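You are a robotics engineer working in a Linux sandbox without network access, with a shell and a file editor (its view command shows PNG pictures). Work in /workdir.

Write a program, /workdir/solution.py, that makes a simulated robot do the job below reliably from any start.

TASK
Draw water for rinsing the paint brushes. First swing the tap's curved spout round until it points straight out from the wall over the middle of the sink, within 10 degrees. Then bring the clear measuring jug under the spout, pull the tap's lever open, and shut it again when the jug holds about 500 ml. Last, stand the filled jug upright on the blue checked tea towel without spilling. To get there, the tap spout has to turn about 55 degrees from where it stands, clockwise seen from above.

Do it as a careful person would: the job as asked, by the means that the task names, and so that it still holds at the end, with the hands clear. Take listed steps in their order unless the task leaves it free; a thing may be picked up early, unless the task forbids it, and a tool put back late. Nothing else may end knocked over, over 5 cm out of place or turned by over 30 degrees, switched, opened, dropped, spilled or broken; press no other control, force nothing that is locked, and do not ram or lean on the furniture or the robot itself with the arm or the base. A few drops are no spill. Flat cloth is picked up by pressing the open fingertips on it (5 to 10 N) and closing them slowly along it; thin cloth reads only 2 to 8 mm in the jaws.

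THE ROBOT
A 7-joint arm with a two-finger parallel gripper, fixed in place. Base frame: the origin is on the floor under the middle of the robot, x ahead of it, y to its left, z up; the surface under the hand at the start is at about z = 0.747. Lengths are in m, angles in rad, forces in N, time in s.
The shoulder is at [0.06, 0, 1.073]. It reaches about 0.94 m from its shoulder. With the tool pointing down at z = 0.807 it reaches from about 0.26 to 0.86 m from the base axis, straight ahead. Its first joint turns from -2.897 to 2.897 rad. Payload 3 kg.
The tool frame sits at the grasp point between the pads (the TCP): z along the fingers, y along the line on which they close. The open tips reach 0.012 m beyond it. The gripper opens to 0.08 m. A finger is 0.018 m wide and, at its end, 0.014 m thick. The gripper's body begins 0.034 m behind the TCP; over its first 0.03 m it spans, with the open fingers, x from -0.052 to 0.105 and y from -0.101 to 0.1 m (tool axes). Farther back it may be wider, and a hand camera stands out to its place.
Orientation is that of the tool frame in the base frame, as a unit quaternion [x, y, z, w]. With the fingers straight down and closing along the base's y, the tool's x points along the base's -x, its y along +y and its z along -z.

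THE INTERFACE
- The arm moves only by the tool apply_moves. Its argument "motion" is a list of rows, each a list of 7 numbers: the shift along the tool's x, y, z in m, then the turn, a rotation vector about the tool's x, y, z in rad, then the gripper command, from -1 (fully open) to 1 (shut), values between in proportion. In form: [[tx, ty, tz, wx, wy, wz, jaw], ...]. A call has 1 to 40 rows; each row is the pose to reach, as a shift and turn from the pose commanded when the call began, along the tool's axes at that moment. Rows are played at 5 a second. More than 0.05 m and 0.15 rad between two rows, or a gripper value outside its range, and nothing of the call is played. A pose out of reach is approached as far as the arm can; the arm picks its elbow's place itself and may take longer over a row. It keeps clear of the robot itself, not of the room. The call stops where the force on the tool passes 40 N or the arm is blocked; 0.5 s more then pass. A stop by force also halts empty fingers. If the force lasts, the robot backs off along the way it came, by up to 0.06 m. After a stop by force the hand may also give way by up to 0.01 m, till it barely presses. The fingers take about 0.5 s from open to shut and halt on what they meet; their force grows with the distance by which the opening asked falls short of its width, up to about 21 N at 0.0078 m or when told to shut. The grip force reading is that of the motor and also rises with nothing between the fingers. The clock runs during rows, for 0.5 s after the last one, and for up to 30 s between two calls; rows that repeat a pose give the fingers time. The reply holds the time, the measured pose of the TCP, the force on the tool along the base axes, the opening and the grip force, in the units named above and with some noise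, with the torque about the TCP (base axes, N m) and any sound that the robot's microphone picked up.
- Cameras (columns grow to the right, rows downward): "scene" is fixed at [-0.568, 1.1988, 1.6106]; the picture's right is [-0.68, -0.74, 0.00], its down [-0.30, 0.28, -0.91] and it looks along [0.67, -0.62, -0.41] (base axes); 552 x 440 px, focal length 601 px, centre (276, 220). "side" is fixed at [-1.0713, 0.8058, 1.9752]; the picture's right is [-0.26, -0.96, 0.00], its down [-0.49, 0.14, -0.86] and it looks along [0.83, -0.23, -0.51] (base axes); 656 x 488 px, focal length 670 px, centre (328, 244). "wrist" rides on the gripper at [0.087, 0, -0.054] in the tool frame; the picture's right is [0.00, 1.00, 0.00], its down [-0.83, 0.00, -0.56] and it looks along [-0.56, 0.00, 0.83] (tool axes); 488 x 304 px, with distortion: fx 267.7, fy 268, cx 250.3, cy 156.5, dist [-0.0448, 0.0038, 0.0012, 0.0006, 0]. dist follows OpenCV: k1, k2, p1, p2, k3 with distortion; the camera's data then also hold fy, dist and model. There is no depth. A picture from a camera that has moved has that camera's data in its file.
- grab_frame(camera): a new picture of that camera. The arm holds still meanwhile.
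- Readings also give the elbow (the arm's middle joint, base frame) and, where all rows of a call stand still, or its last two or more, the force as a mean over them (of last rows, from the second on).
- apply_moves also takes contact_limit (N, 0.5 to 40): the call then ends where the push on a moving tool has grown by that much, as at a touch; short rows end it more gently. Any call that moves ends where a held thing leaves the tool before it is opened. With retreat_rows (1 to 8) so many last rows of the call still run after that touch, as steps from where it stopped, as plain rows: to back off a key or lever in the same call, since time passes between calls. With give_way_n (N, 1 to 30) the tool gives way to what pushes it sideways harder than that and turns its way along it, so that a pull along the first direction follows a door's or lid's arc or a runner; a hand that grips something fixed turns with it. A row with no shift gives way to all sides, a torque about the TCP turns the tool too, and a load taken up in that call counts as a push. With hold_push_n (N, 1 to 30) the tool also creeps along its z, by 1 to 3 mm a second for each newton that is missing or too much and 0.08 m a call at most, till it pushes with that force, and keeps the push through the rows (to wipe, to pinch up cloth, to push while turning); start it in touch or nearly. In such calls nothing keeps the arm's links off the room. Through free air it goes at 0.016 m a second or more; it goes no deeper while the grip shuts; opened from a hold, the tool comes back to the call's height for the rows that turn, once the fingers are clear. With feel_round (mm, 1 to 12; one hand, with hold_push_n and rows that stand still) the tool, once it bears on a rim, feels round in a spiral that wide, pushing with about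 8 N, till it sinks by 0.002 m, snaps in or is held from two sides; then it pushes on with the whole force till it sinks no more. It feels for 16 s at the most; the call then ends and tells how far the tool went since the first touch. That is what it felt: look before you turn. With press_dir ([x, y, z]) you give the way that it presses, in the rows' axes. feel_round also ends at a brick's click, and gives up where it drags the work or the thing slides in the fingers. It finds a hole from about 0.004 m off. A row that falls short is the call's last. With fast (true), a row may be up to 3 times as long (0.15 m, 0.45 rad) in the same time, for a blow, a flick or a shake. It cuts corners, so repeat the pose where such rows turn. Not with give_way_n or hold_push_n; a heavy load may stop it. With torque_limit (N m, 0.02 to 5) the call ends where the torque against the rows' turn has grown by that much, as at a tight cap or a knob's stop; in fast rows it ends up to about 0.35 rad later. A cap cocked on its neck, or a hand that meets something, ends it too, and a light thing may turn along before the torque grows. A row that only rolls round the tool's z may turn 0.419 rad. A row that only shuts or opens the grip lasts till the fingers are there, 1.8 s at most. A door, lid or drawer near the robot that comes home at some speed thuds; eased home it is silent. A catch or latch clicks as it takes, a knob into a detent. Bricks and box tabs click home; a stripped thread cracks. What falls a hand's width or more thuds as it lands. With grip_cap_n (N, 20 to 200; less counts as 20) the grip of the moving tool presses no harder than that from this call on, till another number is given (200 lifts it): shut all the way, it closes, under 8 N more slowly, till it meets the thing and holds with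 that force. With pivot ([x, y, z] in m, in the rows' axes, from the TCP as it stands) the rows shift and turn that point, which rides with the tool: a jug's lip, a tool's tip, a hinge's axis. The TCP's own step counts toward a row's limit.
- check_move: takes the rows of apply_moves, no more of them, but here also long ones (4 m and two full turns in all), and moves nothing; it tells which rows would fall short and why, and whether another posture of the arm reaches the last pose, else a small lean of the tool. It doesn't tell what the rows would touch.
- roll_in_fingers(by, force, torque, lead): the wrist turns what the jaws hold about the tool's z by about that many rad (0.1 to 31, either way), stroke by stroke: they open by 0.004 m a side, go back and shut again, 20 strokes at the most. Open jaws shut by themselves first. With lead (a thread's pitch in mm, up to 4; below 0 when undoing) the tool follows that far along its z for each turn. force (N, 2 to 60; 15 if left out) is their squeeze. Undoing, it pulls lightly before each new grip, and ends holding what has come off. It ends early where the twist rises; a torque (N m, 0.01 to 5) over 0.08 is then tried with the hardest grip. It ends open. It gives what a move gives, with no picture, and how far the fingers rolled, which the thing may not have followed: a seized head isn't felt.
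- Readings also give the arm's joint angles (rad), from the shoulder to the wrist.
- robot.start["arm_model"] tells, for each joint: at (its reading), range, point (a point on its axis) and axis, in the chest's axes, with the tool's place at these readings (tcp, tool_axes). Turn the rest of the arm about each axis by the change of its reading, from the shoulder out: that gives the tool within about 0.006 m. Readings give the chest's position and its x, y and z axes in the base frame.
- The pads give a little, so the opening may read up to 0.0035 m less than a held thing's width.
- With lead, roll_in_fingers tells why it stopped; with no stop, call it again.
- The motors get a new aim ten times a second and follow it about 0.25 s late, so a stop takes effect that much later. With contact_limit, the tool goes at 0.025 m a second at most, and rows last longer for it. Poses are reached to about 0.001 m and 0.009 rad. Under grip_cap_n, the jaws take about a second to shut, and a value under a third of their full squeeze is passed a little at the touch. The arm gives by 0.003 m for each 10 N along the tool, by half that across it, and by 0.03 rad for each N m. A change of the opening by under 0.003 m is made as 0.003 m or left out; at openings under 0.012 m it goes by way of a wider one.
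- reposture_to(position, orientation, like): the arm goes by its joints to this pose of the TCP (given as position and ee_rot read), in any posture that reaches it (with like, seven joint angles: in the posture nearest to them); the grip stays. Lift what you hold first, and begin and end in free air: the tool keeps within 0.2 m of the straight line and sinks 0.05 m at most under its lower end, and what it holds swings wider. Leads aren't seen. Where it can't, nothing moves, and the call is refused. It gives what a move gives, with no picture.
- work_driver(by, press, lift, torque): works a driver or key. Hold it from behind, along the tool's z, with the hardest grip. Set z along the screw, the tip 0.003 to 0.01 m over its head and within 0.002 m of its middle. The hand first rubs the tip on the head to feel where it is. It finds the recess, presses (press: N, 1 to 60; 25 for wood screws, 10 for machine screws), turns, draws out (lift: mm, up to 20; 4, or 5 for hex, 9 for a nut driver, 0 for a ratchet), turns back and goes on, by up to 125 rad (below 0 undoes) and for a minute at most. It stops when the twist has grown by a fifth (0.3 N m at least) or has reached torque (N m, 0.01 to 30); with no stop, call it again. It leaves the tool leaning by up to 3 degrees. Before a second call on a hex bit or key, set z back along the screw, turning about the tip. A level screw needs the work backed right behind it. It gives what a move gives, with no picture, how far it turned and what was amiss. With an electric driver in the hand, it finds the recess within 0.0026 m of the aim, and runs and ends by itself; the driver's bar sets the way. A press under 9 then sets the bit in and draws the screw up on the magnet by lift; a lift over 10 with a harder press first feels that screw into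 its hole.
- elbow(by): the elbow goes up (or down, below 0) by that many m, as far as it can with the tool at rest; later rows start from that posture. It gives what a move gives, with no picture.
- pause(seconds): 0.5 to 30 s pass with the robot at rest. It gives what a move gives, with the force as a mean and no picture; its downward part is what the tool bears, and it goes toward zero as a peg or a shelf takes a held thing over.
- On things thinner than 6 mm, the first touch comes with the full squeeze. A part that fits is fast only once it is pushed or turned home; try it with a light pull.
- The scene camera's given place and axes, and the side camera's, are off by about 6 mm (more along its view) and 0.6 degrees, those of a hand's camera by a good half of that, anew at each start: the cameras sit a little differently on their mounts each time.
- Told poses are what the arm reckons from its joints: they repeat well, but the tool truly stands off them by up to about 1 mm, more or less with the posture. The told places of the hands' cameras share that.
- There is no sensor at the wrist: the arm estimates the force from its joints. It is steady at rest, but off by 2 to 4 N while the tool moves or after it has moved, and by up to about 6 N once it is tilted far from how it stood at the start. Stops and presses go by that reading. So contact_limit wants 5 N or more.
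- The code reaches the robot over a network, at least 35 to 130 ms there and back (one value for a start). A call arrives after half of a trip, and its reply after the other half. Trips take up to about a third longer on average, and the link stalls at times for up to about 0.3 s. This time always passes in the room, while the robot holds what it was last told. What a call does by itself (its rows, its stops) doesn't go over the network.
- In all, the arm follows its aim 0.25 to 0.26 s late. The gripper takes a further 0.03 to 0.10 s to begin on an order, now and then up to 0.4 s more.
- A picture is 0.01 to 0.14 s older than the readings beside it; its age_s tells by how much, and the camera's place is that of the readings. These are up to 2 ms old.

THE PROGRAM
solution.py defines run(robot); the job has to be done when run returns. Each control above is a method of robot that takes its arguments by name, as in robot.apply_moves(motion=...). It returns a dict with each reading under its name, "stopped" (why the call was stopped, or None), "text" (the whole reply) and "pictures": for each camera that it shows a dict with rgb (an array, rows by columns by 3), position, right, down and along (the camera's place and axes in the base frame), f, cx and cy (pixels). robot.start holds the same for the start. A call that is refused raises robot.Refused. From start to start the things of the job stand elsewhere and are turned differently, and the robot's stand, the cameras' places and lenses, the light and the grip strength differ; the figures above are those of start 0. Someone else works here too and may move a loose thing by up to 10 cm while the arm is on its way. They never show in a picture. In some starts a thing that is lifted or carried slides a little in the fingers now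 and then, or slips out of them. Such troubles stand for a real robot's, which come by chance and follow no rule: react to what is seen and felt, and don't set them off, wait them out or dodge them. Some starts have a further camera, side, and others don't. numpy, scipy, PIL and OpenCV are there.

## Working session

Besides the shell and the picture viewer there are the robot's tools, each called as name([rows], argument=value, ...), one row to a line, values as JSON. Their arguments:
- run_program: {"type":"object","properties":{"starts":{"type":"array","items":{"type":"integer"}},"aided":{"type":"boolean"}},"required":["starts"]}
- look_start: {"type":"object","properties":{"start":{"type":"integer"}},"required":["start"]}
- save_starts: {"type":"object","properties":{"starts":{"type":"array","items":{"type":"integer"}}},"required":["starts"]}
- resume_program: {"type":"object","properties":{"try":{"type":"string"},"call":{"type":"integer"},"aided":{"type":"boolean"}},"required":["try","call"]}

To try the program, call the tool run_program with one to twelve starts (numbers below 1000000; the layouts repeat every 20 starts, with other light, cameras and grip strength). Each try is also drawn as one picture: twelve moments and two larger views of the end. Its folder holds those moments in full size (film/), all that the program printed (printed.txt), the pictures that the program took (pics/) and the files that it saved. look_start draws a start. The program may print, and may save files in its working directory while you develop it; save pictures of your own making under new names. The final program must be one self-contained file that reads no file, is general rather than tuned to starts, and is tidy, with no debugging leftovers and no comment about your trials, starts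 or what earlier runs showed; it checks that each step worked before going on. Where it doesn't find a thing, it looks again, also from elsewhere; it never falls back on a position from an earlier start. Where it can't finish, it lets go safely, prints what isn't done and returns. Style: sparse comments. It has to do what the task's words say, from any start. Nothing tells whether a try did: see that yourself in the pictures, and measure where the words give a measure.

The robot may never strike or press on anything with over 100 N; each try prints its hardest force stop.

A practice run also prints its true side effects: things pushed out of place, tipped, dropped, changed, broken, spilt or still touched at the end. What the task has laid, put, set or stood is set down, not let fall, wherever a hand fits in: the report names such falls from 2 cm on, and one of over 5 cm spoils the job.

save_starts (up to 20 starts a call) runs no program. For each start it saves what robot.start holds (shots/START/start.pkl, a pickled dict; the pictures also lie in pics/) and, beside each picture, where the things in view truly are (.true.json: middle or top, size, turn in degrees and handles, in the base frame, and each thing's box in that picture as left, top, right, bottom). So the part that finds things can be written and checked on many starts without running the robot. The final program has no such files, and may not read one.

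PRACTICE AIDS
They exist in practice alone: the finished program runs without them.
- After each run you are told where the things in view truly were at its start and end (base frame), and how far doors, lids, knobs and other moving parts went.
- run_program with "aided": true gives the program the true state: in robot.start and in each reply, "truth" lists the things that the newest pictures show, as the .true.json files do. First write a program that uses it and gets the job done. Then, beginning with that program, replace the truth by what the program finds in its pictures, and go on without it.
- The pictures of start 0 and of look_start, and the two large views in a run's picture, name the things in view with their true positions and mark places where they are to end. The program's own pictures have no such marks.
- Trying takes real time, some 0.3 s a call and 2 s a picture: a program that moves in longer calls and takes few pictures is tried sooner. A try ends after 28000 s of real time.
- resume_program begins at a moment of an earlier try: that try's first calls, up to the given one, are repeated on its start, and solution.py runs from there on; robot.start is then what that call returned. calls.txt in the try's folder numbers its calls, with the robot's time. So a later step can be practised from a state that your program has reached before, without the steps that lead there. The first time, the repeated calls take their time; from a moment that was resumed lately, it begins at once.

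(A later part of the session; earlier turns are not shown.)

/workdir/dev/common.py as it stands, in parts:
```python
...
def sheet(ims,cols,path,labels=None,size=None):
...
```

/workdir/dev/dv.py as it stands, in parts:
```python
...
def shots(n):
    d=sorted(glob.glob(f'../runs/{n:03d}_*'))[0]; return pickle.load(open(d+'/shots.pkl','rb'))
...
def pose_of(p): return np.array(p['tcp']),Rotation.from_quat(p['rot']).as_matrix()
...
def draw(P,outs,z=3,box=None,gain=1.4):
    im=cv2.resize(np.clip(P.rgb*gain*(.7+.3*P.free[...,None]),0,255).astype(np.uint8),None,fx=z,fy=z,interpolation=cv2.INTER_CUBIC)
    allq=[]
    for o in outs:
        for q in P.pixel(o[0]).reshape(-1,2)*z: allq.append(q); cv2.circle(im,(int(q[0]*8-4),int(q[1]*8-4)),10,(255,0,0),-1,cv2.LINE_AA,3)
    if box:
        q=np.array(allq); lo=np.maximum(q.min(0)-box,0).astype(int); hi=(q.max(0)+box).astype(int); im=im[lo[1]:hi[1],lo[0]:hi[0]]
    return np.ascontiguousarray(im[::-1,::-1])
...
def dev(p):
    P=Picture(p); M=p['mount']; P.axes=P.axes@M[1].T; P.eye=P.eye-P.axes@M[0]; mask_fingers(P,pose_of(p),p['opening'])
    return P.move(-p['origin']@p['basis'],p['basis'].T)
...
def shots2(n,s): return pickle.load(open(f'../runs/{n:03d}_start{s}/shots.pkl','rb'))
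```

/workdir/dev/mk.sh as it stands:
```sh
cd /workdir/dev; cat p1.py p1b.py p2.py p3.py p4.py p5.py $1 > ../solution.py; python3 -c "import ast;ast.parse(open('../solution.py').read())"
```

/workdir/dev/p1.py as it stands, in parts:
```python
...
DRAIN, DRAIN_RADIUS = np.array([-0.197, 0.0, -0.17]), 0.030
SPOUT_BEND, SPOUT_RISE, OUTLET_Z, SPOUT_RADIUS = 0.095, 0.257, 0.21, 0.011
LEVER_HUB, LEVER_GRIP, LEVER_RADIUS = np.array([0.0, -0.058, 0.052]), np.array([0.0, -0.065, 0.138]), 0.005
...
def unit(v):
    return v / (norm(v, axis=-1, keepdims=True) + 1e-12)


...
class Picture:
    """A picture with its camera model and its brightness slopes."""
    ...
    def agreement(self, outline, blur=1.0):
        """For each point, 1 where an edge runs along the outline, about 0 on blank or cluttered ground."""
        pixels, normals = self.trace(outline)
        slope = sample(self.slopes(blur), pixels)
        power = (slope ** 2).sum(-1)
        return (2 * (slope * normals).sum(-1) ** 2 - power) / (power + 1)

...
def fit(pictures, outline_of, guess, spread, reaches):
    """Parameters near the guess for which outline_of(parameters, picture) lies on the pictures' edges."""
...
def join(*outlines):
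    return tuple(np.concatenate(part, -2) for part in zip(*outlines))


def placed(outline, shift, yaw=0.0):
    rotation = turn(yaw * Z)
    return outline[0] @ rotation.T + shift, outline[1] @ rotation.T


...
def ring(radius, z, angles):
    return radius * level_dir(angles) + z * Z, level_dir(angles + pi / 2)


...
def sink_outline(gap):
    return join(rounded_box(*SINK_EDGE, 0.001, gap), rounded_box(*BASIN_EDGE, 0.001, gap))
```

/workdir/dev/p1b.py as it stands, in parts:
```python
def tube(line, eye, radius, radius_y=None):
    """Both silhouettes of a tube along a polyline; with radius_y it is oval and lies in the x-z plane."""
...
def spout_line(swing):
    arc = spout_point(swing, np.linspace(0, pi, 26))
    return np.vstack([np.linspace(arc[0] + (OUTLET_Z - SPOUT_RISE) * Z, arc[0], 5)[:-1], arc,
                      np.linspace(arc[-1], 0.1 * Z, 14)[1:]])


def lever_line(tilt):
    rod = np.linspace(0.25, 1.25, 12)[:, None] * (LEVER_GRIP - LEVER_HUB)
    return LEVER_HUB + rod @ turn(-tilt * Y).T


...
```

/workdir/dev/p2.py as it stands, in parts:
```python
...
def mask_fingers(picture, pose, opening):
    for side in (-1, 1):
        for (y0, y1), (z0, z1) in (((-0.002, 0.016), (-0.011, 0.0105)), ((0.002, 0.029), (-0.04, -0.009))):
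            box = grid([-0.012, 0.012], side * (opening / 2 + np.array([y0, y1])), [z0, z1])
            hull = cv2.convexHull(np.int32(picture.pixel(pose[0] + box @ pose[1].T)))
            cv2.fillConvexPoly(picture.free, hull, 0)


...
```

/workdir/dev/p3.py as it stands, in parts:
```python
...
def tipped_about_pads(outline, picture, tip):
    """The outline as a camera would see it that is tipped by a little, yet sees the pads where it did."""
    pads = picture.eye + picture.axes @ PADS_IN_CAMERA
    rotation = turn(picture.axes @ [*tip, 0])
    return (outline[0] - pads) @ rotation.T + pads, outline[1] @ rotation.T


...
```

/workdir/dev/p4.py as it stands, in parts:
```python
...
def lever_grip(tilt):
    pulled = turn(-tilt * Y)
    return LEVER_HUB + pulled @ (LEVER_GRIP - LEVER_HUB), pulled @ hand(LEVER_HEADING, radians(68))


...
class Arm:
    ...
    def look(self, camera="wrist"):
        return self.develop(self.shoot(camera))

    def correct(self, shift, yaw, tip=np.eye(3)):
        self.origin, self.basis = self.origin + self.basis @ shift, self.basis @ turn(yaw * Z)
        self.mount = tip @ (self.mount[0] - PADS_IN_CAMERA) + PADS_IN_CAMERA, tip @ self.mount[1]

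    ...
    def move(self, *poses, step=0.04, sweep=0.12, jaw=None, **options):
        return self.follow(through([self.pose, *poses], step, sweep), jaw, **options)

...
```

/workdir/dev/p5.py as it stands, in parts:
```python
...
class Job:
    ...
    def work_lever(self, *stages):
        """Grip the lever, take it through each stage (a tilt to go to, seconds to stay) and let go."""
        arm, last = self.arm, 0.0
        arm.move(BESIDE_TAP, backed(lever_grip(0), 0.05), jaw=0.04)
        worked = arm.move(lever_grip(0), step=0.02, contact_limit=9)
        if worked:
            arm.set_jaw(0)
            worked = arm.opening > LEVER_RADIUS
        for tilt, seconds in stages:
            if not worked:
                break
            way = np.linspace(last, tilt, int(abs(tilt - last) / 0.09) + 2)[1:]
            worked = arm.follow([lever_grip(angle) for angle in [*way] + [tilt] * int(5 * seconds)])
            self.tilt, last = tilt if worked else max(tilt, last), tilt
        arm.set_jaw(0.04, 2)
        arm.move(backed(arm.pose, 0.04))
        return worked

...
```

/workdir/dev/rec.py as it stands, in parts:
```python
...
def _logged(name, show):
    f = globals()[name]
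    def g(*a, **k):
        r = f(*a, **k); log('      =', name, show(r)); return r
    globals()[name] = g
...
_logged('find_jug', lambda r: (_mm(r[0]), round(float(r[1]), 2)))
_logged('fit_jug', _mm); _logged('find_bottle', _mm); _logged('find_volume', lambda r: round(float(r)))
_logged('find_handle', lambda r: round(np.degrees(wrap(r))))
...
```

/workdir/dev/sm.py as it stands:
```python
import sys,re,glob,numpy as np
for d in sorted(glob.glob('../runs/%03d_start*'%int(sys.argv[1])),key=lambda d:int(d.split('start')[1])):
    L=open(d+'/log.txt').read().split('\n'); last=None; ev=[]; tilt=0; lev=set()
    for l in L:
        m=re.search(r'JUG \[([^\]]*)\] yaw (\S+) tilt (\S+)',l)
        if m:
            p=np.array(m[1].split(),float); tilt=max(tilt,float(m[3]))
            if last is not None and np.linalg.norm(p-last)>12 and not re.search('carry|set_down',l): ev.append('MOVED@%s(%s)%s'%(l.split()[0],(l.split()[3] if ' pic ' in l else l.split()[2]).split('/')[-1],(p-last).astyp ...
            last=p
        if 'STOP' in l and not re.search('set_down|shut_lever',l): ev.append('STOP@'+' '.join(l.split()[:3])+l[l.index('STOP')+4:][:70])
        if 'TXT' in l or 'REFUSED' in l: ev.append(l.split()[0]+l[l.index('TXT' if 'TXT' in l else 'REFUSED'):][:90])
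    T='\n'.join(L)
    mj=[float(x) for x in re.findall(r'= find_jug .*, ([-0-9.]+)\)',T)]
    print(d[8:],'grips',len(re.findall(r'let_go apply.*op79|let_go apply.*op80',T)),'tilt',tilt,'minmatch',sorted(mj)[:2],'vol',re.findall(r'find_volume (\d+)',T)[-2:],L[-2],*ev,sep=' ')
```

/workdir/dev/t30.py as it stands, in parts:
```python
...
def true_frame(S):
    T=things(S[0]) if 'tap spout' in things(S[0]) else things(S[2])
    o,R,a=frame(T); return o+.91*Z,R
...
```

View /tmp/a.png

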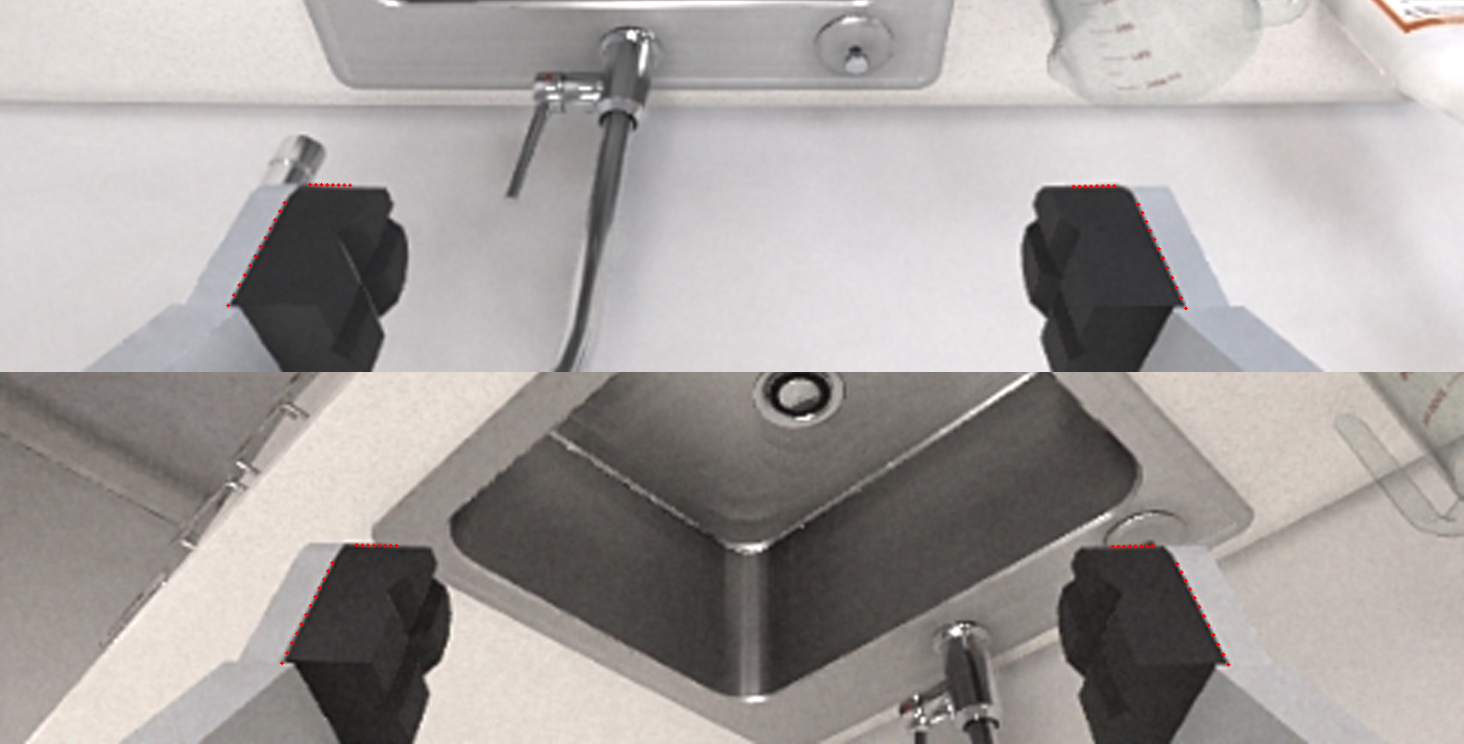

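```bash
cd /workdir/dev; cat > t31.py <<'EOF'
from dv import *
exec(open('t30.py').read().split('for r,s in')[0])
for r,s in [(16,29),(16,31),(16,30),(16,33)]:
    S=shots2(r,s); o,R=true_frame(S); M=S[5]['mount']
    print(s,{k:S[2][k] for k in ('f','fy','cx','cy','dist')}, 'frame true',o,np.degrees(np.arctan2(R[1,0],R[0,0])))
    sink=sink_outline(.015); drain=placed(ring(DRAIN_RADIUS,0,np.linspace(0,2*pi,24,False)),DRAIN)
    for i in (2,3,4,5):
        P=Picture(S[i]); P.axes=P.axes@M[1].T; P.eye=P.eye-P.axes@M[0]; mask_fingers(P,pose_of(S[i]),S[i]['opening']); P.move(-o@R,R.T)
        def outl(p,P):
            return tipped_about_pads(join(sink,drain),P,p) if len(p)==2 else None
        f=fit([P],outl,np.zeros(2),np.array([.03]*2),(8,5,3,2))
        f2=fit([P],lambda p,P:placed(join(sink,drain),p[:3],p[3]),np.zeros(4),np.array([.01]*3+[.02]),(8,5,3,2))
        print('  ',i,'age',S[i].get('age_s'),'tip',np.degrees(f),round(P.agreement(outl(f,P)).mean(),2),'or shift',f2*1e3,round(P.agreement(placed(join(sink,drain),f2[:3],f2[3])).mean(),2),'tcp-rec', (np.array(S[i]['position'])-np.array(S[i]['tcp']))@pose_of(S[i])[1]*1e3)
EOF
python3 t31.py
```

```text
29 {'f': 267.7, 'fy': 268.0, 'cx': 250.3, 'cy': 156.5, 'dist': array([-0.0448,  0.0038,  0.0012,  0.0006,  0.    ])} frame true [ 0.778 -0.15   0.91 ] 0.0
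   2 age 0.092 tip [-0.5751 -0.4155] 0.85 or shift [ 3.1476 -4.3496  3.89   -2.3432] 0.9 tcp-rec [ 87.1896   0.4162 -53.3413]
   3 age 0.104 tip [-0.6662  0.1141] 0.54 or shift [ 3.2513 -0.2032  4.7658  1.8631] 0.55 tcp-rec [ 87.031   -0.2583 -53.8789]
   4 age 0.096 tip [-0.2598 -0.4902] 0.57 or shift [ 2.7801 -3.8779  2.3188 -0.87  ] 0.58 tcp-rec [ 87.2001  -0.1687 -53.3623]
   5 age 0.093 tip [-0.4917 -0.3637] 0.53 or shift [ 1.4109 -2.5548  4.3737  2.4847] 0.54 tcp-rec [ 87.2825   0.4853 -53.6544]
31 {'f': 267.7, 'fy': 268.0, 'cx': 250.3, 'cy': 156.5, 'dist': array([-0.0448,  0.0038,  0.0012,  0.0006,  0.    ])} frame true [0.656 0.585 0.91 ] 45.0
   2 age 0.095 tip [-0.2652 -0.3593] 0.85 or shift [ 1.9174 -3.4398  1.4796 -0.1314] 0.84 tcp-rec [ 86.7082   0.9411 -53.598 ]
   3 age 0.123 tip [-0.4018 -0.0955] 0.54 or shift [ 0.6781 -0.7351  3.3601  4.8166] 0.54 tcp-rec [ 87.1828   0.4899 -53.7806]
   4 age 0.102 tip [-0.0402 -0.4644] 0.57 or shift [ 3.0202 -3.4036 -0.5316  1.0322] 0.58 tcp-rec [ 86.7056   0.513  -53.0856]
   5 age 0.096 tip [-0.0733 -0.3414] 0.54 or shift [-0.3432 -2.6362  1.0813  3.343 ] 0.53 tcp-rec [ 87.1663   0.5583 -53.7401]
30 {'f': 267.7, 'fy': 268.0, 'cx': 250.3, 'cy': 156.5, 'dist': array([-0.0448,  0.0038,  0.0012,  0.0006,  0.    ])} frame true [0.621 0.55  0.91 ] 45.0
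   2 age 0.128 tip [-0.1604  0.2276] 0.79 or shift [0.4284 2.7782 1.928  1.9219] 0.82 tcp-rec [ 87.275    0.8848 -53.3091]
   3 age 0.105 tip [-0.0954  0.1853] 0.52 or shift [0.1357 3.1199 1.8753 7.1526] 0.53 tcp-rec [ 87.6748   0.2418 -53.7379]
   4 age 0.125 tip [-0.2967  0.1154] 0.54 or shift [-0.7111  1.2163  3.6837  1.8296] 0.54 tcp-rec [ 86.8497   0.8504 -53.4346]
   5 age 0.137 tip [-0.0818  0.2245] 0.53 or shift [-1.5726  2.5496  2.1341  3.6284] 0.52 tcp-rec [ 87.124    0.1689 -53.3932]
33 {'f': 267.7, 'fy': 268.0, 'cx': 250.3, 'cy': 156.5, 'dist': array([-0.0448,  0.0038,  0.0012,  0.0006,  0.    ])} frame true [0.656 0.515 0.91 ] 45.0
   2 age 0.034 tip [-0.1202 -0.1409] 0.76 or shift [ 0.0653 -1.6397  1.5138 -1.3503] 0.82 tcp-rec [ 86.3215  -0.7498 -53.3559]
   3 age 0.044 tip [-0.1596 -0.0218] 0.54 or shift [ 0.2479 -0.3285  1.4211  1.164 ] 0.54 tcp-rec [ 86.0291  -0.9948 -53.2641]
   4 age 0.014 tip [-0.1115 -0.215 ] 0.57 or shift [-0.8977 -2.1781  2.7103 -0.4005] 0.56 tcp-rec [ 86.7339  -0.9932 -53.1922]
   5 age 0.033 tip [-0.1145 -0.1436] 0.54 or shift [-0.8956 -1.4353  1.8325 -1.3154] 0.53 tcp-rec [ 86.2017  -0.999  -53.2522]
```

```bash
cd /workdir/dev; cat > t32.py <<'EOF'
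from dv import *
for r,s in [(16,29),(16,31),(16,30),(16,33),(16,37),(16,34)]:
    S=shots2(r,s)
    def rel(p):
        A=np.array([p['right'],p['down'],p['along']]).T; return pose_of(p)[1].T@Rotation.from_matrix(A).as_matrix()
    R0=rel(S[0])
    print(s,[ (round(S[i]['age_s'],2),np.degrees(Rotation.from_matrix(R0.T@rel(S[i])).as_rotvec()).round(2).tolist()) for i in (2,3,4,5,6)])
print(S[2]['position'],S[2]['right'],S[2]['rot'],S[2].keys())
EOF
python3 t32.py; sed -n 1,12p ../runs/016_start29/calls.txt | cut -c1-220
```

```text
29 [(0.09, [0.04, -0.07, 0.03]), (0.1, [-0.03, -0.02, 0.06]), (0.1, [0.12, 0.09, 0.11]), (0.09, [0.05, -0.06, -0.06]), (0.08, [0.09, -0.01, 0.08])]
31 [(0.1, [0.04, -0.02, -0.03]), (0.12, [-0.06, 0.04, -0.1]), (0.1, [0.03, 0.07, -0.04]), (0.1, [0.07, -0.08, -0.06]), (0.1, [0.23, -0.03, -0.0])]
30 [(0.13, [-0.02, -0.0, 0.02]), (0.1, [0.04, 0.01, -0.06]), (0.12, [-0.05, -0.04, -0.09]), (0.14, [0.06, 0.0, -0.12]), (0.13, [-0.07, -0.14, 0.05])]
33 [(0.03, [-0.03, -0.08, 0.05]), (0.04, [-0.03, 0.1, 0.0]), (0.01, [-0.05, -0.01, -0.04]), (0.03, [-0.01, 0.05, -0.02]), (0.02, [-0.06, 0.05, 0.0])]
37 [(0.07, [-0.06, 0.05, 0.04]), (0.09, [-0.09, 0.11, -0.13]), (0.09, [0.05, 0.07, -0.1]), (0.1, [0.08, 0.09, -0.07]), (0.1, [-0.03, 0.07, 0.0])]
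34 [(0.12, [0.01, -0.02, -0.05]), (0.14, [0.01, 0.08, -0.06]), (0.11, [0.09, 0.06, -0.03]), (0.13, [0.02, 0.06, -0.01]), (0.12, [-0.01, -0.01, -0.02])]
[ 0.3143 -0.0741  1.3864] [ 0.0374  0.9993 -0.0021] [0.019, 0.998, 0.001, -0.054] dict_keys(['position', 'right', 'down', 'along', 'f', 'cx', 'cy', 'fy', 'dist', 'model', 'age_s', 'rgb', 'tag', 'truth', 'clock', 'tcp', 'rot', 'opening', 'origin', 'basis', 'mount', 'foot', 'hold', 'where'])
1 0.0 s grab_frame
2 0.2 s grab_frame
3 2.9 s reposture_to
4 3.0 s grab_frame
5 5.1 s reposture_to
6 5.2 s grab_frame
7 8.5 s reposture_to
8 8.6 s grab_frame
9 10.8 s reposture_to
10 14.2 s apply_moves
11 15.7 s apply_moves
12 19.9 s apply_moves
```

```bash
cd /workdir/dev; cat > t33.py <<'EOF'
from dv import *
from multiprocessing import Pool
import sys
exec(open('t30.py').read().split('for r,s in')[0])
runs=[(int(d.split('/')[-1][:3]),int(d.split('start')[1])) for d in sorted(glob.glob('../runs/01[2-6]_start*')) if os.path.exists(d+'/shots.pkl')]
def fit_bench2(pictures, swing, tipsig, reaches, zs=0.003):
    sink = sink_outline(0.015)
    drain = placed(ring(DRAIN_RADIUS, 0, np.linspace(0, 2 * pi, 24, False)), DRAIN)
    def outline_of(p, picture):
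        parts = [sink, drain, tube(spout_line(p[6]), picture.eye, SPOUT_RADIUS - 0.001)]
        return tipped_about_pads(placed(join(*parts), p[:3], p[3]), picture, p[4:6])
    start = np.r_[np.zeros(6), swing]
    found = fit(pictures, outline_of, start, np.array([0.01, 0.01, zs, 0.02, tipsig, tipsig, 0.05]), reaches)
    return found
def one(rs):
    S=shots2(*rs); o,R=true_frame(S)
    q=S[5]; out=[]
    pics=[]
    for i in (2,3,4):
        p=dict(S[i]); p.update(mount=q['mount'],origin=q['origin'],basis=q['basis']); pics.append(dev(p))
    out.append((q['origin']-o)@R*1e3)
    for tipsig,reaches,zs in [(.005,(2.5,2),.003),(.005,(2.5,2,1.5),.003),(.005,(2.5,2),.0001)]:
        f=fit_bench2(pics,radians(55),tipsig,reaches,zs)
        out.append((q['origin']+q['basis']@f[:3]-o)@R*1e3)
    return rs,np.array(out)
if __name__=='__main__':
    res=Pool(os.cpu_count()).map(one,runs)
    for rs,o in res: print(rs,*o.round(1))
    A=np.array([o for _,o in res]); print('mean',*A.mean(0).round(1)); print('std',*A.std(0).round(1)); print('max',*np.abs(A).max(0).round(1))
EOF
nproc; OMP_NUM_THREADS=1 python3 t33.py
```

```text
2
(12, 10) [ 0.5 -1.5  1.4] [ 0.7 -1.3  1.4] [ 0.6 -1.3  1.6] [ 0.6 -1.3  1.4]
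(12, 14) [-0.6 -1.3  1.5] [ 0.6 -0.4  2.2] [ 0.7 -0.3  2.3] [ 0.3 -0.3  1.6]
(12, 3) [ 0.4 -0.5  1.2] [ 0.6 -0.4  1.3] [ 0.7 -0.3  1.4] [ 0.6 -0.3  1.2]
(12, 6) [ 1.2 -0.6  0.9] [ 1.3 -0.7  0.8] [ 1.4 -0.7  1. ] [ 1.4 -0.7  0.9]
(13, 15) [ 0.6 -0.6  1.1] [ 0.8 -0.5  1.1] [ 0.7 -0.5  1.2] [ 0.8 -0.5  1.1]
(13, 16) [-0.4 -3.4  1.8] [-0.2 -3.6  1.9] [-0.2 -3.7  2. ] [-0.3 -3.6  1.8]
(13, 17) [-0.5  0.3  1.1] [-0.3  0.3  1.2] [-0.3  0.3  1.4] [-0.3  0.3  1.2]
(13, 18) [ 1.1 -0.9  1.5] [ 1.2 -1.   1.5] [ 1.1 -1.   1.6] [ 1.2 -1.1  1.5]
(13, 19) [ 0.7 -0.1  0.5] [0.8 0.1 0.5] [0.8 0.1 0.5] [0.8 0.1 0.5]
(13, 20) [ 0.2 -0.7  1.7] [ 0.3 -0.8  1.7] [ 0.2 -0.7  1.8] [ 0.3 -0.8  1.7]
(13, 21) [ 0.2 -0.3  0.5] [ 0.1 -0.4  0.3] [ 0.1 -0.5  0.4] [ 0.2 -0.4  0.5]
(13, 22) [-1.2  0.1 -0.3] [-0.9 -0.  -0. ] [-0.9 -0.1 -0. ] [-1.  -0.  -0.2]
(13, 23) [ 1.  -0.6  1.9] [ 0.9 -0.6  1.8] [ 0.9 -0.7  1.9] [ 1.  -0.6  1.9]
(13, 24) [ 1.  -0.2  2.3] [ 1.  -0.4  2.4] [ 1.  -0.4  2.5] [ 1.  -0.4  2.3]
(13, 25) [-0.8  0.8  0.6] [-0.7  0.8  0.6] [-0.7  0.8  0.6] [-0.7  0.8  0.6]
(13, 26) [-0.2 -0.8  1.4] [-0.2 -0.9  1.4] [-0.2 -1.   1.5] [-0.2 -0.9  1.4]
(14, 27) [ 1.2 -0.8  1.9] [ 1.2 -0.9  1.9] [ 1.2 -0.9  2. ] [ 1.2 -0.9  1.9]
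(14, 28) [-0.2  0.   0.2] [-0.4 -0.   0.4] [-0.4 -0.1  0.4] [-0.4 -0.1  0.3]
(15, 1) [ 0.9  0.  -0.1] [ 0.9 -0.3 -0.2] [ 0.8 -0.3 -0.2] [ 0.9 -0.3 -0.1]
(15, 14) [-0.6 -1.3  1.5] [ 0.7 -0.2  2.2] [ 0.9 -0.2  2.2] [ 0.4 -0.2  1.5]
(15, 6) [ 1.5 -0.1  1. ] [ 1.7 -0.1  1.1] [ 1.7 -0.   1.2] [ 1.7 -0.1  1. ]
(15, 7) [-0.3  0.3  1.6] [-0.2  0.4  1.6] [-0.2  0.4  1.7] [-0.2  0.4  1.6]
(16, 29) [ 5.2 -3.8  2.3] [ 5.2 -3.7  2.1] [ 5.2 -3.7  2. ] [ 5.3 -3.8  2.3]
(16, 30) [0.6 2.5 1.7] [0.6 2.3 1.8] [0.6 2.2 1.8] [0.6 2.3 1.7]
(16, 31) [ 2.1 -3.1  0.9] [ 2.6 -2.8  1. ] [ 2.5 -2.9  1.1] [ 2.5 -2.9  0.9]
(16, 32) [-0.4 -0.8  1. ] [-0.5 -0.9  1. ] [-0.6 -0.9  1.1] [-0.5 -0.9  1. ]
(16, 33) [ 0.6 -1.3  1. ] [ 1.  -1.1  1.1] [ 1.1 -1.1  1.2] [ 1.  -1.1  1. ]
(16, 34) [-0.3 -0.6  2.2] [-0.3 -0.8  2.2] [-0.3 -0.8  2.2] [-0.3 -0.8  2.2]
(16, 35) [ 0.8 -0.4  1.1] [ 0.8 -0.6  1.1] [ 0.8 -0.7  1.2] [ 0.8 -0.6  1.1]
(16, 36) [-0.1 -0.7  1.4] [ 0.2 -0.6  1.7] [ 0.2 -0.6  1.8] [ 0.  -0.6  1.4]
(16, 37) [ 0.7 -1.8  2.2] [ 0.7 -1.7  2.2] [ 0.7 -1.7  2.2] [ 0.7 -1.7  2.2]
(16, 38) [1.2 1.8 1.4] [1.1 2.  1.3] [1.  2.1 1.3] [1.1 2.  1.4]
(16, 39) [0.1 0.5 1.4] [0.  0.2 1.7] [-0.   0.1  1.8] [-0.1  0.2  1.5]
(16, 40) [ 0.4 -1.5  1.6] [ 0.6 -1.6  1.7] [ 0.6 -1.6  1.8] [ 0.6 -1.6  1.6]
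mean [ 0.5 -0.6  1.3] [ 0.6 -0.6  1.3] [ 0.6 -0.6  1.4] [ 0.6 -0.6  1.3]
std [1.1 1.2 0.6] [1.1 1.2 0.7] [1.1 1.2 0.7] [1.1 1.2 0.6]
max [5.2 3.8 2.3] [5.2 3.7 2.4] [5.2 3.7 2.5] [5.3 3.8 2.3]
```

```bash
cd /workdir/dev; cp p3.py old/p3_a.py; cp p5.py old/p5_a.py; cp p4.py old/p4_a.py; python3 - <<'EOF'
s=open('p3.py').read() if 'def tipped_about_pads' in open('p3.py').read() else None
fn='p3.py' if s else 'p2.py'
print(fn)
EOF
grep -n "^def " p2.py p3.py | head -30
```

```text
p3.py
p2.py:3:def grid(*ranges):
p2.py:7:def mask_fingers(picture, pose, opening):
p2.py:17:def find_mount_error(raw, pose, opening):
p2.py:44:def search_sink(pictures):
p3.py:3:def spout_match(pictures, swing, blur=0.8):
p3.py:11:def find_swing(pictures):
p3.py:18:def tipped_about_pads(outline, picture, tip):
p3.py:25:def fit_bench(pictures, swing=None):
p3.py:51:def in_basin(points):
p3.py:56:def standing_places(xs, ys):
p3.py:64:def jug_match(picture, feet, count=48, blur=1.0):
p3.py:71:def find_jug(picture, near=None, radius=0.13):
p3.py:91:def find_handle(pictures, foot):
p3.py:107:def fit_jug(picture, foot, yaw):
p3.py:111:def find_towel(picture):
p3.py:127:def find_bottle(pictures):
p3.py:140:def find_volume(picture, foot):
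```

```bash
cd /workdir/dev; python3 - <<'EOF'
s=open('p3.py').read()
s=s.replace('''def in_basin(points):''','''def find_lever(picture):
    """How far to the side of its expected place the shut lever shows from close by; no shift if it is unclear."""
    shifts = np.arange(-0.012, 0.0121, 0.0005)[:, None] * unit(np.cross(Z, LEVER_GRIP - picture.eye))
    scores = [picture.agreement(tube(lever_line(0)[1:-2] + shift, picture.eye, LEVER_RADIUS)).mean() for shift in shifts]
    return shifts[np.argmax(scores)] * (max(scores) > 0.5)


def in_basin(points):''')
open('p3.py','w').write(s)
s=open('p5.py').read()
s=s.replace('''        worked = arm.move(lever_grip(0), step=0.02, contact_limit=9)
''','''        shift = find_lever(arm.look())
        arm.correct(shift, 0.0)
        self.foot = self.foot - shift
        worked = arm.move(lever_grip(0), step=0.02, contact_limit=9)
''')
open('p5.py','w').write(s)
s=open('rec.py').read()
s=s.replace("_logged('fit_jug', _mm);","_logged('find_lever', _mm); _logged('fit_jug', _mm);")
open('rec.py','w').write(s)
EOF
sh mk.sh rec.py
```

```text
(no output)
```

run_program(starts=[29,31,16,30], aided=true)

```text
start 29: the program ran to its end; ended at 178 s after 128 calls; force stops 0; side effects: none; picture: runs/017_start29/film.png
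truly, at the start (base frame, m): tap spout middle [0.733, -0.214, 1.182], turned to 55.0 degrees (shut 0.0, open 60.0); measuring jug middle [0.642, 0.223, 0.982], turned 105.0 degrees; tea towel middle [0.428, 0.398, 0.913], its own corners [[0.595, 0.284, 0.911], [0.593, 0.289, 0.913], [0.586, 0.288, 0.914], [0.582, 0.288, 0.916]], 26% lying open
truly, at the end (base frame, m): tap spout middle [0.7, -0.151, 1.182], turned to 1.2 degrees (shut 0.0, open 60.0); measuring jug middle [0.425, 0.416, 0.986], turned 133.0 degrees; tea towel middle [0.428, 0.398, 0.913], its own corners [[0.595, 0.284, 0.911], [0.593, 0.289, 0.913], [0.586, 0.288, 0.914], [0.581, 0.288, 0.916]], 26% lying open; spray bottle trigger middle [0.708, 0.434, 1.135], turned to -0.0 degrees (shut 0.0, open 20.0); spray bottle middle [0.708, 0.47, 1.045], turned 90.0 degrees
truly, parts that move: tap spout turns from 0 (shut) to 60 (open) degrees: 55 at the start, 1.2 to 55.6 on the way, 1.2 at the end; tap lever turns from 0 (shut) to 40 (open) degrees: -0 at the start, -0 to 26.7 on the way, -0 at the end; spray bottle trigger turns from 0 (shut) to 20 (open) degrees: -0 at the start, -0 to -0 on the way, -0 at the end
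Done: the jug stands on the towel with 490 ml, the spout is 2 degrees off.

start 31: the program ran to its end; ended at 174 s after 118 calls; force stops 0; side effects: none; picture: runs/017_start31/film.png
truly, at the start (base frame, m): tap spout middle [0.67, 0.509, 1.182], turned to 55.0 degrees (shut 0.0, open 60.0); measuring jug middle [0.282, 0.812, 0.982], turned -8.0 degrees; tea towel middle [0.021, 0.726, 0.913], its own corners [[0.22, 0.763, 0.911], [0.215, 0.765, 0.913], [0.211, 0.76, 0.914], [0.208, 0.756, 0.916]], 26% lying open
truly, at the end (base frame, m): tap spout middle [0.602, 0.529, 1.182], turned to 1.0 degrees (shut 0.0, open 60.0); measuring jug middle [0.038, 0.734, 0.986], turned 14.0 degrees; tea towel middle [0.021, 0.726, 0.913], its own corners [[0.22, 0.763, 0.911], [0.215, 0.765, 0.913], [0.211, 0.76, 0.914], [0.208, 0.756, 0.916]], 26% lying open; spray bottle trigger middle [0.194, 0.948, 1.135], turned to -0.0 degrees (shut 0.0, open 20.0); spray bottle middle [0.168, 0.974, 1.045], turned 135.0 degrees
truly, parts that move: tap spout turns from 0 (shut) to 60 (open) degrees: 55 at the start, 1 to 55 on the way, 1 at the end; tap lever turns from 0 (shut) to 40 (open) degrees: -0 at the start, -0 to 28.4 on the way, -0 at the end; spray bottle trigger turns from 0 (shut) to 20 (open) degrees: -0 at the start, -0 to -0 on the way, -0 at the end
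Done: the jug stands on the towel with 486 ml, the spout is 2 degrees off.

start 16: the program ran to its end; ended at 215 s after 143 calls; force stops 0; side effects: none; picture: runs/017_start16/film.png
truly, at the start (base frame, m): tap spout middle [0.74, 0.438, 1.182], turned to 55.0 degrees (shut 0.0, open 60.0); measuring jug middle [0.35, 0.75, 0.982], turned 105.0 degrees; tea towel middle [0.092, 0.655, 0.913], its own corners [[0.29, 0.692, 0.911], [0.286, 0.694, 0.913], [0.282, 0.689, 0.914], [0.278, 0.686, 0.916]], 26% lying open
truly, at the end (base frame, m): tap spout middle [0.672, 0.459, 1.182], turned to 0.3 degrees (shut 0.0, open 60.0); measuring jug middle [0.078, 0.674, 0.986], turned 135.0 degrees; tea towel middle [0.092, 0.655, 0.913], its own corners [[0.29, 0.692, 0.911], [0.286, 0.694, 0.913], [0.282, 0.689, 0.914], [0.278, 0.686, 0.916]], 26% lying open; spray bottle trigger middle [0.265, 0.878, 1.135], turned to -0.0 degrees (shut 0.0, open 20.0); spray bottle middle [0.239, 0.904, 1.045], turned 135.0 degrees
truly, parts that move: tap spout turns from 0 (shut) to 60 (open) degrees: 55 at the start, 0.3 to 55 on the way, 0.3 at the end; tap lever turns from 0 (shut) to 40 (open) degrees: -0 at the start, -0 to 27.6 on the way, -0 at the end; spray bottle trigger turns from 0 (shut) to 20 (open) degrees: -0 at the start, -0 to -0 on the way, -0 at the end
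Done: the jug stands on the towel with 502 ml, the spout is 0 degrees off.

start 30: the program ran to its end; ended at 199 s after 129 calls; force stops 0; side effects: none; picture: runs/017_start30/film.png
truly, at the start (base frame, m): tap spout middle [0.634, 0.473, 1.182], turned to 55.0 degrees (shut 0.0, open 60.0); measuring jug middle [0.329, 0.808, 0.982], turned -159.0 degrees; tea towel middle [-0.014, 0.69, 0.913], its own corners [[0.184, 0.728, 0.911], [0.18, 0.73, 0.913], [0.176, 0.724, 0.914], [0.172, 0.721, 0.916]], 26% lying open
truly, at the end (base frame, m): tap spout middle [0.566, 0.495, 1.182], turned to 0.0 degrees (shut 0.0, open 60.0); measuring jug middle [-0.031, 0.694, 0.986], turned -162.0 degrees; tea towel middle [-0.014, 0.69, 0.913], its own corners [[0.184, 0.728, 0.911], [0.18, 0.73, 0.913], [0.176, 0.724, 0.914], [0.172, 0.721, 0.916]], 26% lying open; spray bottle trigger middle [0.159, 0.913, 1.135], turned to -0.0 degrees (shut 0.0, open 20.0); spray bottle middle [0.133, 0.939, 1.045], turned 135.0 degrees
truly, parts that move: tap spout turns from 0 (shut) to 60 (open) degrees: 55 at the start, 0 to 55 on the way, 0 at the end; tap lever turns from 0 (shut) to 40 (open) degrees: -0 at the start, -0 to 28.1 on the way, -0 at the end; spray bottle trigger turns from 0 (shut) to 20 (open) degrees: -0 at the start, -0 to -0 on the way, -0 at the end
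Done: the jug stands on the towel with 480 ml, the spout is 0 degrees off.
```

```bash
cd /workdir/dev; python3 sm.py 17; for s in 29 31 16 30; do grep -A5 "find_lever" ../runs/017_start$s/log.txt | sed 's/q\[.*\] JUG.*spout//' | cut -c1-150; grep "find_volume\|shut_lever" ../runs/017_start$s/log.txt | sed 's/ *= find_volume //; s/ shut_lever.*lever /@/; s/towel.*//' | tr '\n' ' '; echo; done
cat > t34.py <<'EOF'
from dv import *
ims=[]
for s in (29,31,16,30):
    for p in shots2(17,s):
        if p['where'].endswith('work_lever'):
            P=dev(p); sh=find_lever(P)
            shifts = np.arange(-0.012, 0.0121, 0.001)[:, None] * unit(np.cross(Z, LEVER_GRIP - P.eye))
            print(s,np.round([P.agreement(tube(lever_line(0)[1:-2] + x, P.eye, LEVER_RADIUS)).mean() for x in shifts],2).tolist())
            ims.append(draw(P,[tube(lever_line(0)[1:-2]+sh,P.eye,LEVER_RADIUS)],z=2,gain=1.1)[:, 200:800])
sheet(ims,2,'/tmp/a.png')
EOF
python3 t34.py
```

```text
017_start16 grips 3 tilt 6.0 minmatch [0.39, 0.4] vol ['518', '502'] FRAME ERR [-1.4 -2.3  1.7] 0.32 MOVED@#44(settled_volume)[-44 -59   0]
017_start29 grips 2 tilt 1.0 minmatch [0.32, 0.36] vol ['490', '490'] FRAME ERR [1.3 1.4 2.2] 0.05
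017_start30 grips 3 tilt 1.0 minmatch [0.26, 0.29] vol ['486', '480'] FRAME ERR [-0.2  2.7  1.7] -0.14
017_start31 grips 2 tilt 1.0 minmatch [0.29, 0.33] vol ['486', '486'] FRAME ERR [-1.1  2.9  1.1] -0.22
      = find_lever [-4.1  5.   0. ]
#48 79.0 work_lever apply p[  0 -65 138] F[-1 -3 -2] op39.9  1.2 lever -0.0 towel [-350  548]
#49 80.4 work_lever apply p[  0 -65 138] F[-2 -4 -2] op11.9  1.2 lever 0.1 towel [-350  548]
#50 82.2 work_lever apply p[-40 -65 128] F[ 1 -3 -2] op12.2  1.2 lever 26.7 towel [-350  548]
#51 83.8 work_lever apply p[-15 -65 137] F[-11   0  -2] op11.6  1.2 lever 9.6 towel [-350  548]
#52 85.3 work_lever apply p[-15 -65 137] F[-2 -2 -2] op40.3  1.2 lever 9.6 towel [-350  548]
0 0 156 175 190 204 217 237 258 270 280 300 317 341 357 371 389 #85 109.3@9.6  #86 110.8@9.6  #87 112.6@1.2  #88 114.3@-0.0  #89 116.0@-0.0  #90 118.1@-0.0  #91 120.1@-0.0  490 490 
      = find_lever [-3.3  3.7  0. ]
#50 83.0 work_lever apply p[  0 -65 138] F[ 0 -2 -1] op40.0  1.0 lever -0.0 towel [-349  549]
#51 84.4 work_lever apply p[  0 -66 138] F[ 0 -3 -1] op11.3  1.0 lever 1.1 towel [-349  549]
#52 86.2 work_lever apply p[-41 -65 128] F[ 4 -3 -2] op11.6  1.0 lever 28.4 towel [-349  549]
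#53 87.8 work_lever apply p[-15 -65 137] F[-7 -1 -2] op11.3  1.0 lever 10.7 towel [-349  549]
#54 89.4 work_lever apply p[-15 -65 137] F[ 1 -2 -2] op40.3  1.0 lever 10.7 towel [-349  549]
0 0 185 208 229 240 266 292 306 323 339 357 #77 108.0@10.7  #78 110.4@10.7  #79 112.1@1.9  #80 114.1@-0.0  #81 115.8@-0.0  #82 117.8@-0.0  #83 119.7@-0.0  486 486 
      = find_lever [-1.   1.1  0. ]
#71 119.5 work_lever apply p[  0 -65 137] F[0 2 1] op40.0  0.3 lever -0.0 towel [-350  548]
#72 120.9 work_lever apply p[  0 -66 138] F[1 0 1] op11.8  0.3 lever 0.4 towel [-350  548]
#73 122.7 work_lever apply p[-40 -66 128] F[ 2 -2  1] op11.8  0.3 lever 27.6 towel [-350  548]
#74 124.2 work_lever apply p[-15 -65 136] F[-12   0   0] op11.5  0.3 lever 10.6 towel [-350  548]
#75 126.2 work_lever apply p[-15 -65 136] F[0 0 0] op40.3  0.3 lever 10.6 towel [-350  548]
0 0 200 208 221 237 262 278 292 312 339 357 375 #100 146.4@10.6  #101 148.2@10.6  #102 150.0@2.7  #103 151.9@-0.0  #104 153.4@-0.0  #105 155.4@-0.0  #106 157.3@-0.0  518 502 
      = find_lever [-0.7  0.7  0. ]
#62 107.2 work_lever apply p[  0 -65 138] F[0 2 0] op39.5  0.0 lever -0.0 towel [-350  548]
#63 108.6 work_lever apply p[ -1 -66 138] F[1 0 1] op11.8  0.0 lever 0.7 towel [-350  548]
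#64 110.4 work_lever apply p[-40 -66 128] F[ 1 -1 -1] op11.8  0.0 lever 28.1 towel [-350  548]
#65 112.0 work_lever apply p[-15 -66 136] F[-10   0   0] op11.4  0.0 lever 10.6 towel [-350  548]
#66 114.0 work_lever apply p[-15 -66 136] F[-1  2  0] op40.3  0.0 lever 10.6 towel [-350  548]
0 0 181 208 231 238 268 292 317 327 343 373 #89 133.6@10.6  #90 135.0@10.6  #91 136.8@0.7  #92 138.6@-0.0  #93 140.7@-0.0  #94 142.7@-0.0  486 480 
29 [-0.0, 0.02, 0.06, 0.1, 0.03, 0.0, 0.03, 0.11, 0.35, 0.45, 0.47, 0.45, 0.43, 0.46, 0.25, 0.4, 0.53, 0.41, 0.71, 0.73, 0.74, 0.7, 0.57, 0.55, 0.33]
31 [0.07, 0.09, 0.11, 0.09, 0.12, 0.31, 0.44, 0.5, 0.32, 0.36, 0.37, 0.23, 0.2, 0.42, 0.47, 0.6, 0.72, 0.82, 0.38, 0.35, 0.33, 0.09, 0.19, 0.34, 0.42]
16 [0.16, 0.19, 0.47, 0.4, 0.38, 0.47, 0.35, 0.25, 0.16, 0.42, 0.42, 0.4, 0.62, 0.63, 0.73, 0.47, 0.41, 0.31, 0.22, 0.45, 0.41, 0.36, 0.33, 0.12, 0.35]
30 [0.02, 0.08, 0.25, 0.18, 0.26, 0.34, 0.3, 0.13, 0.27, 0.26, 0.27, 0.25, 0.47, 0.6, 0.29, 0.25, 0.21, 0.08, 0.23, 0.33, 0.12, 0.1, 0.29, 0.43, 0.05]
```

View /tmp/a.png

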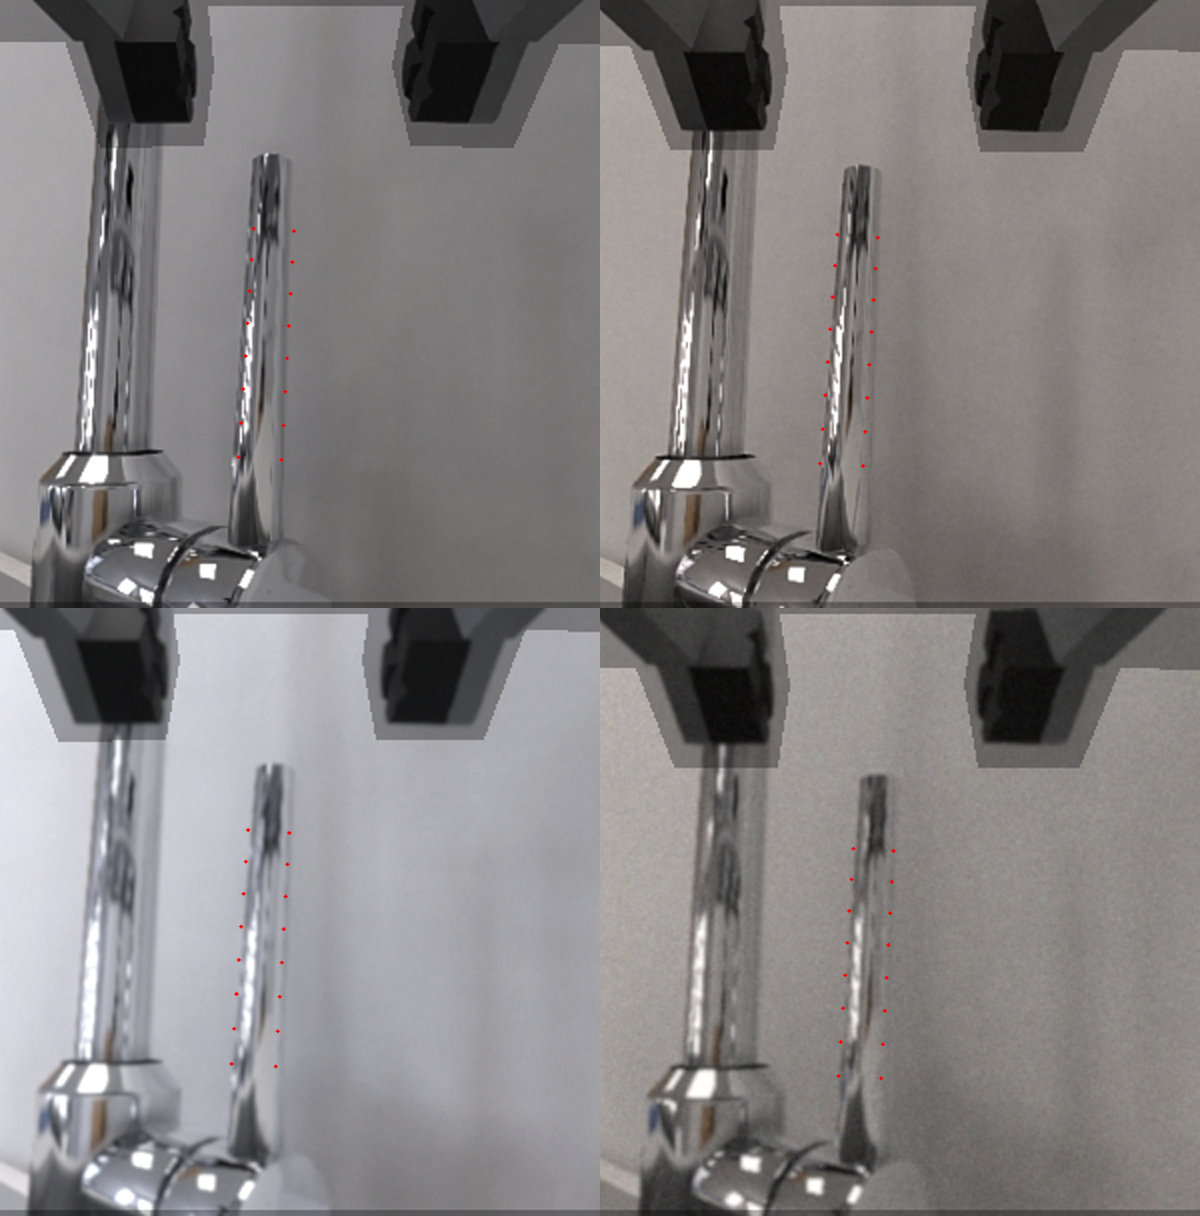

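```bash
cd /workdir/dev; cat > t34.py <<'EOF'
from dv import *
def tm(P,line,r,m,w): return P.agreement(tube(line,P.eye,r)).mean()-w*P.agreement(tube(line,P.eye,r+m)).mean()
for m,w in ((.002,.5),(.0025,1),(.003,.5)):
  print(m,w)
  for s in (29,31,16,30):
    for p in shots2(17,s):
        if p['where'].endswith('work_lever'):
            P=dev(p)
            shifts = np.arange(-0.012, 0.0121, 0.001)[:, None] * unit(np.cross(Z, LEVER_GRIP - P.eye))
            print(s,np.int32(np.round([100*tm(P,lever_line(0)[1:]+x,LEVER_RADIUS,m,w) for x in shifts])))
EOF
python3 t34.py
```

```text
0.002 0.5
29 [ -6  -4   7   9   2  -5 -12 -14   4  24  25  23  35  30  10  26  22  19  44  49  57  44  29  28  13]
31 [ 6  7  8 -1 -9  1 28 31  5 21 27  4  4 33 21 21 69 75 15 14 24  1  4 31 22]
16 [ -8 -10  27  15   6  33  29   6  -6  22  26  17  42  56  44  27  27  13  10  27  31  14  18   7  20]
30 [ -9  -6  12   4   6  27  22   0  14  16   8   3  50  64  17  19  13 -10  12  33   1  -3  29  34 -14]
0.0025 1
29 [-12  -7   8   9  -2 -19 -41 -36 -21   6   7   7  23  21  -3  31  -5  17  23  50  43  20   3   1  -8]
31 [  7   2   1 -15 -29 -14   6  16 -15  11  -6 -16   8   2   9  -3  75  71   6   1   1 -10 -16   2  18]
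16 [-27 -33   8 -13 -19  28  19 -11 -16 -11   3  -7  35  53  30  10   6   6 -12  -4  31   6   7 -12  -8]
30 [-23 -17 -14  -5   8  25   5 -11  20   2  -8  -8  50  67  14   6  12 -28   7  17  -1 -15  10  49 -24]
0.003 0.5
29 [ -8  -3   9   8  -1 -13 -21 -16   5  23  27  31  29  30  21  20  26  15  47  59  65  54  30  30  15]
31 [  7   5   0  -7 -10  11  21  29  15  22  13   2  14  24  22  36  73  81  23  20  17   5   2  20  29]
16 [-8 -2 16 16 11 33 21  5  0 19 23 13 55 59 59 29 23 19  9 21 31 20 21 -1 24]
30 [-5 -9  7  4 16 21 20  3 14 10  4 23 54 62 27 18 14 -4 10 21  9  6 15 36 -9]
```

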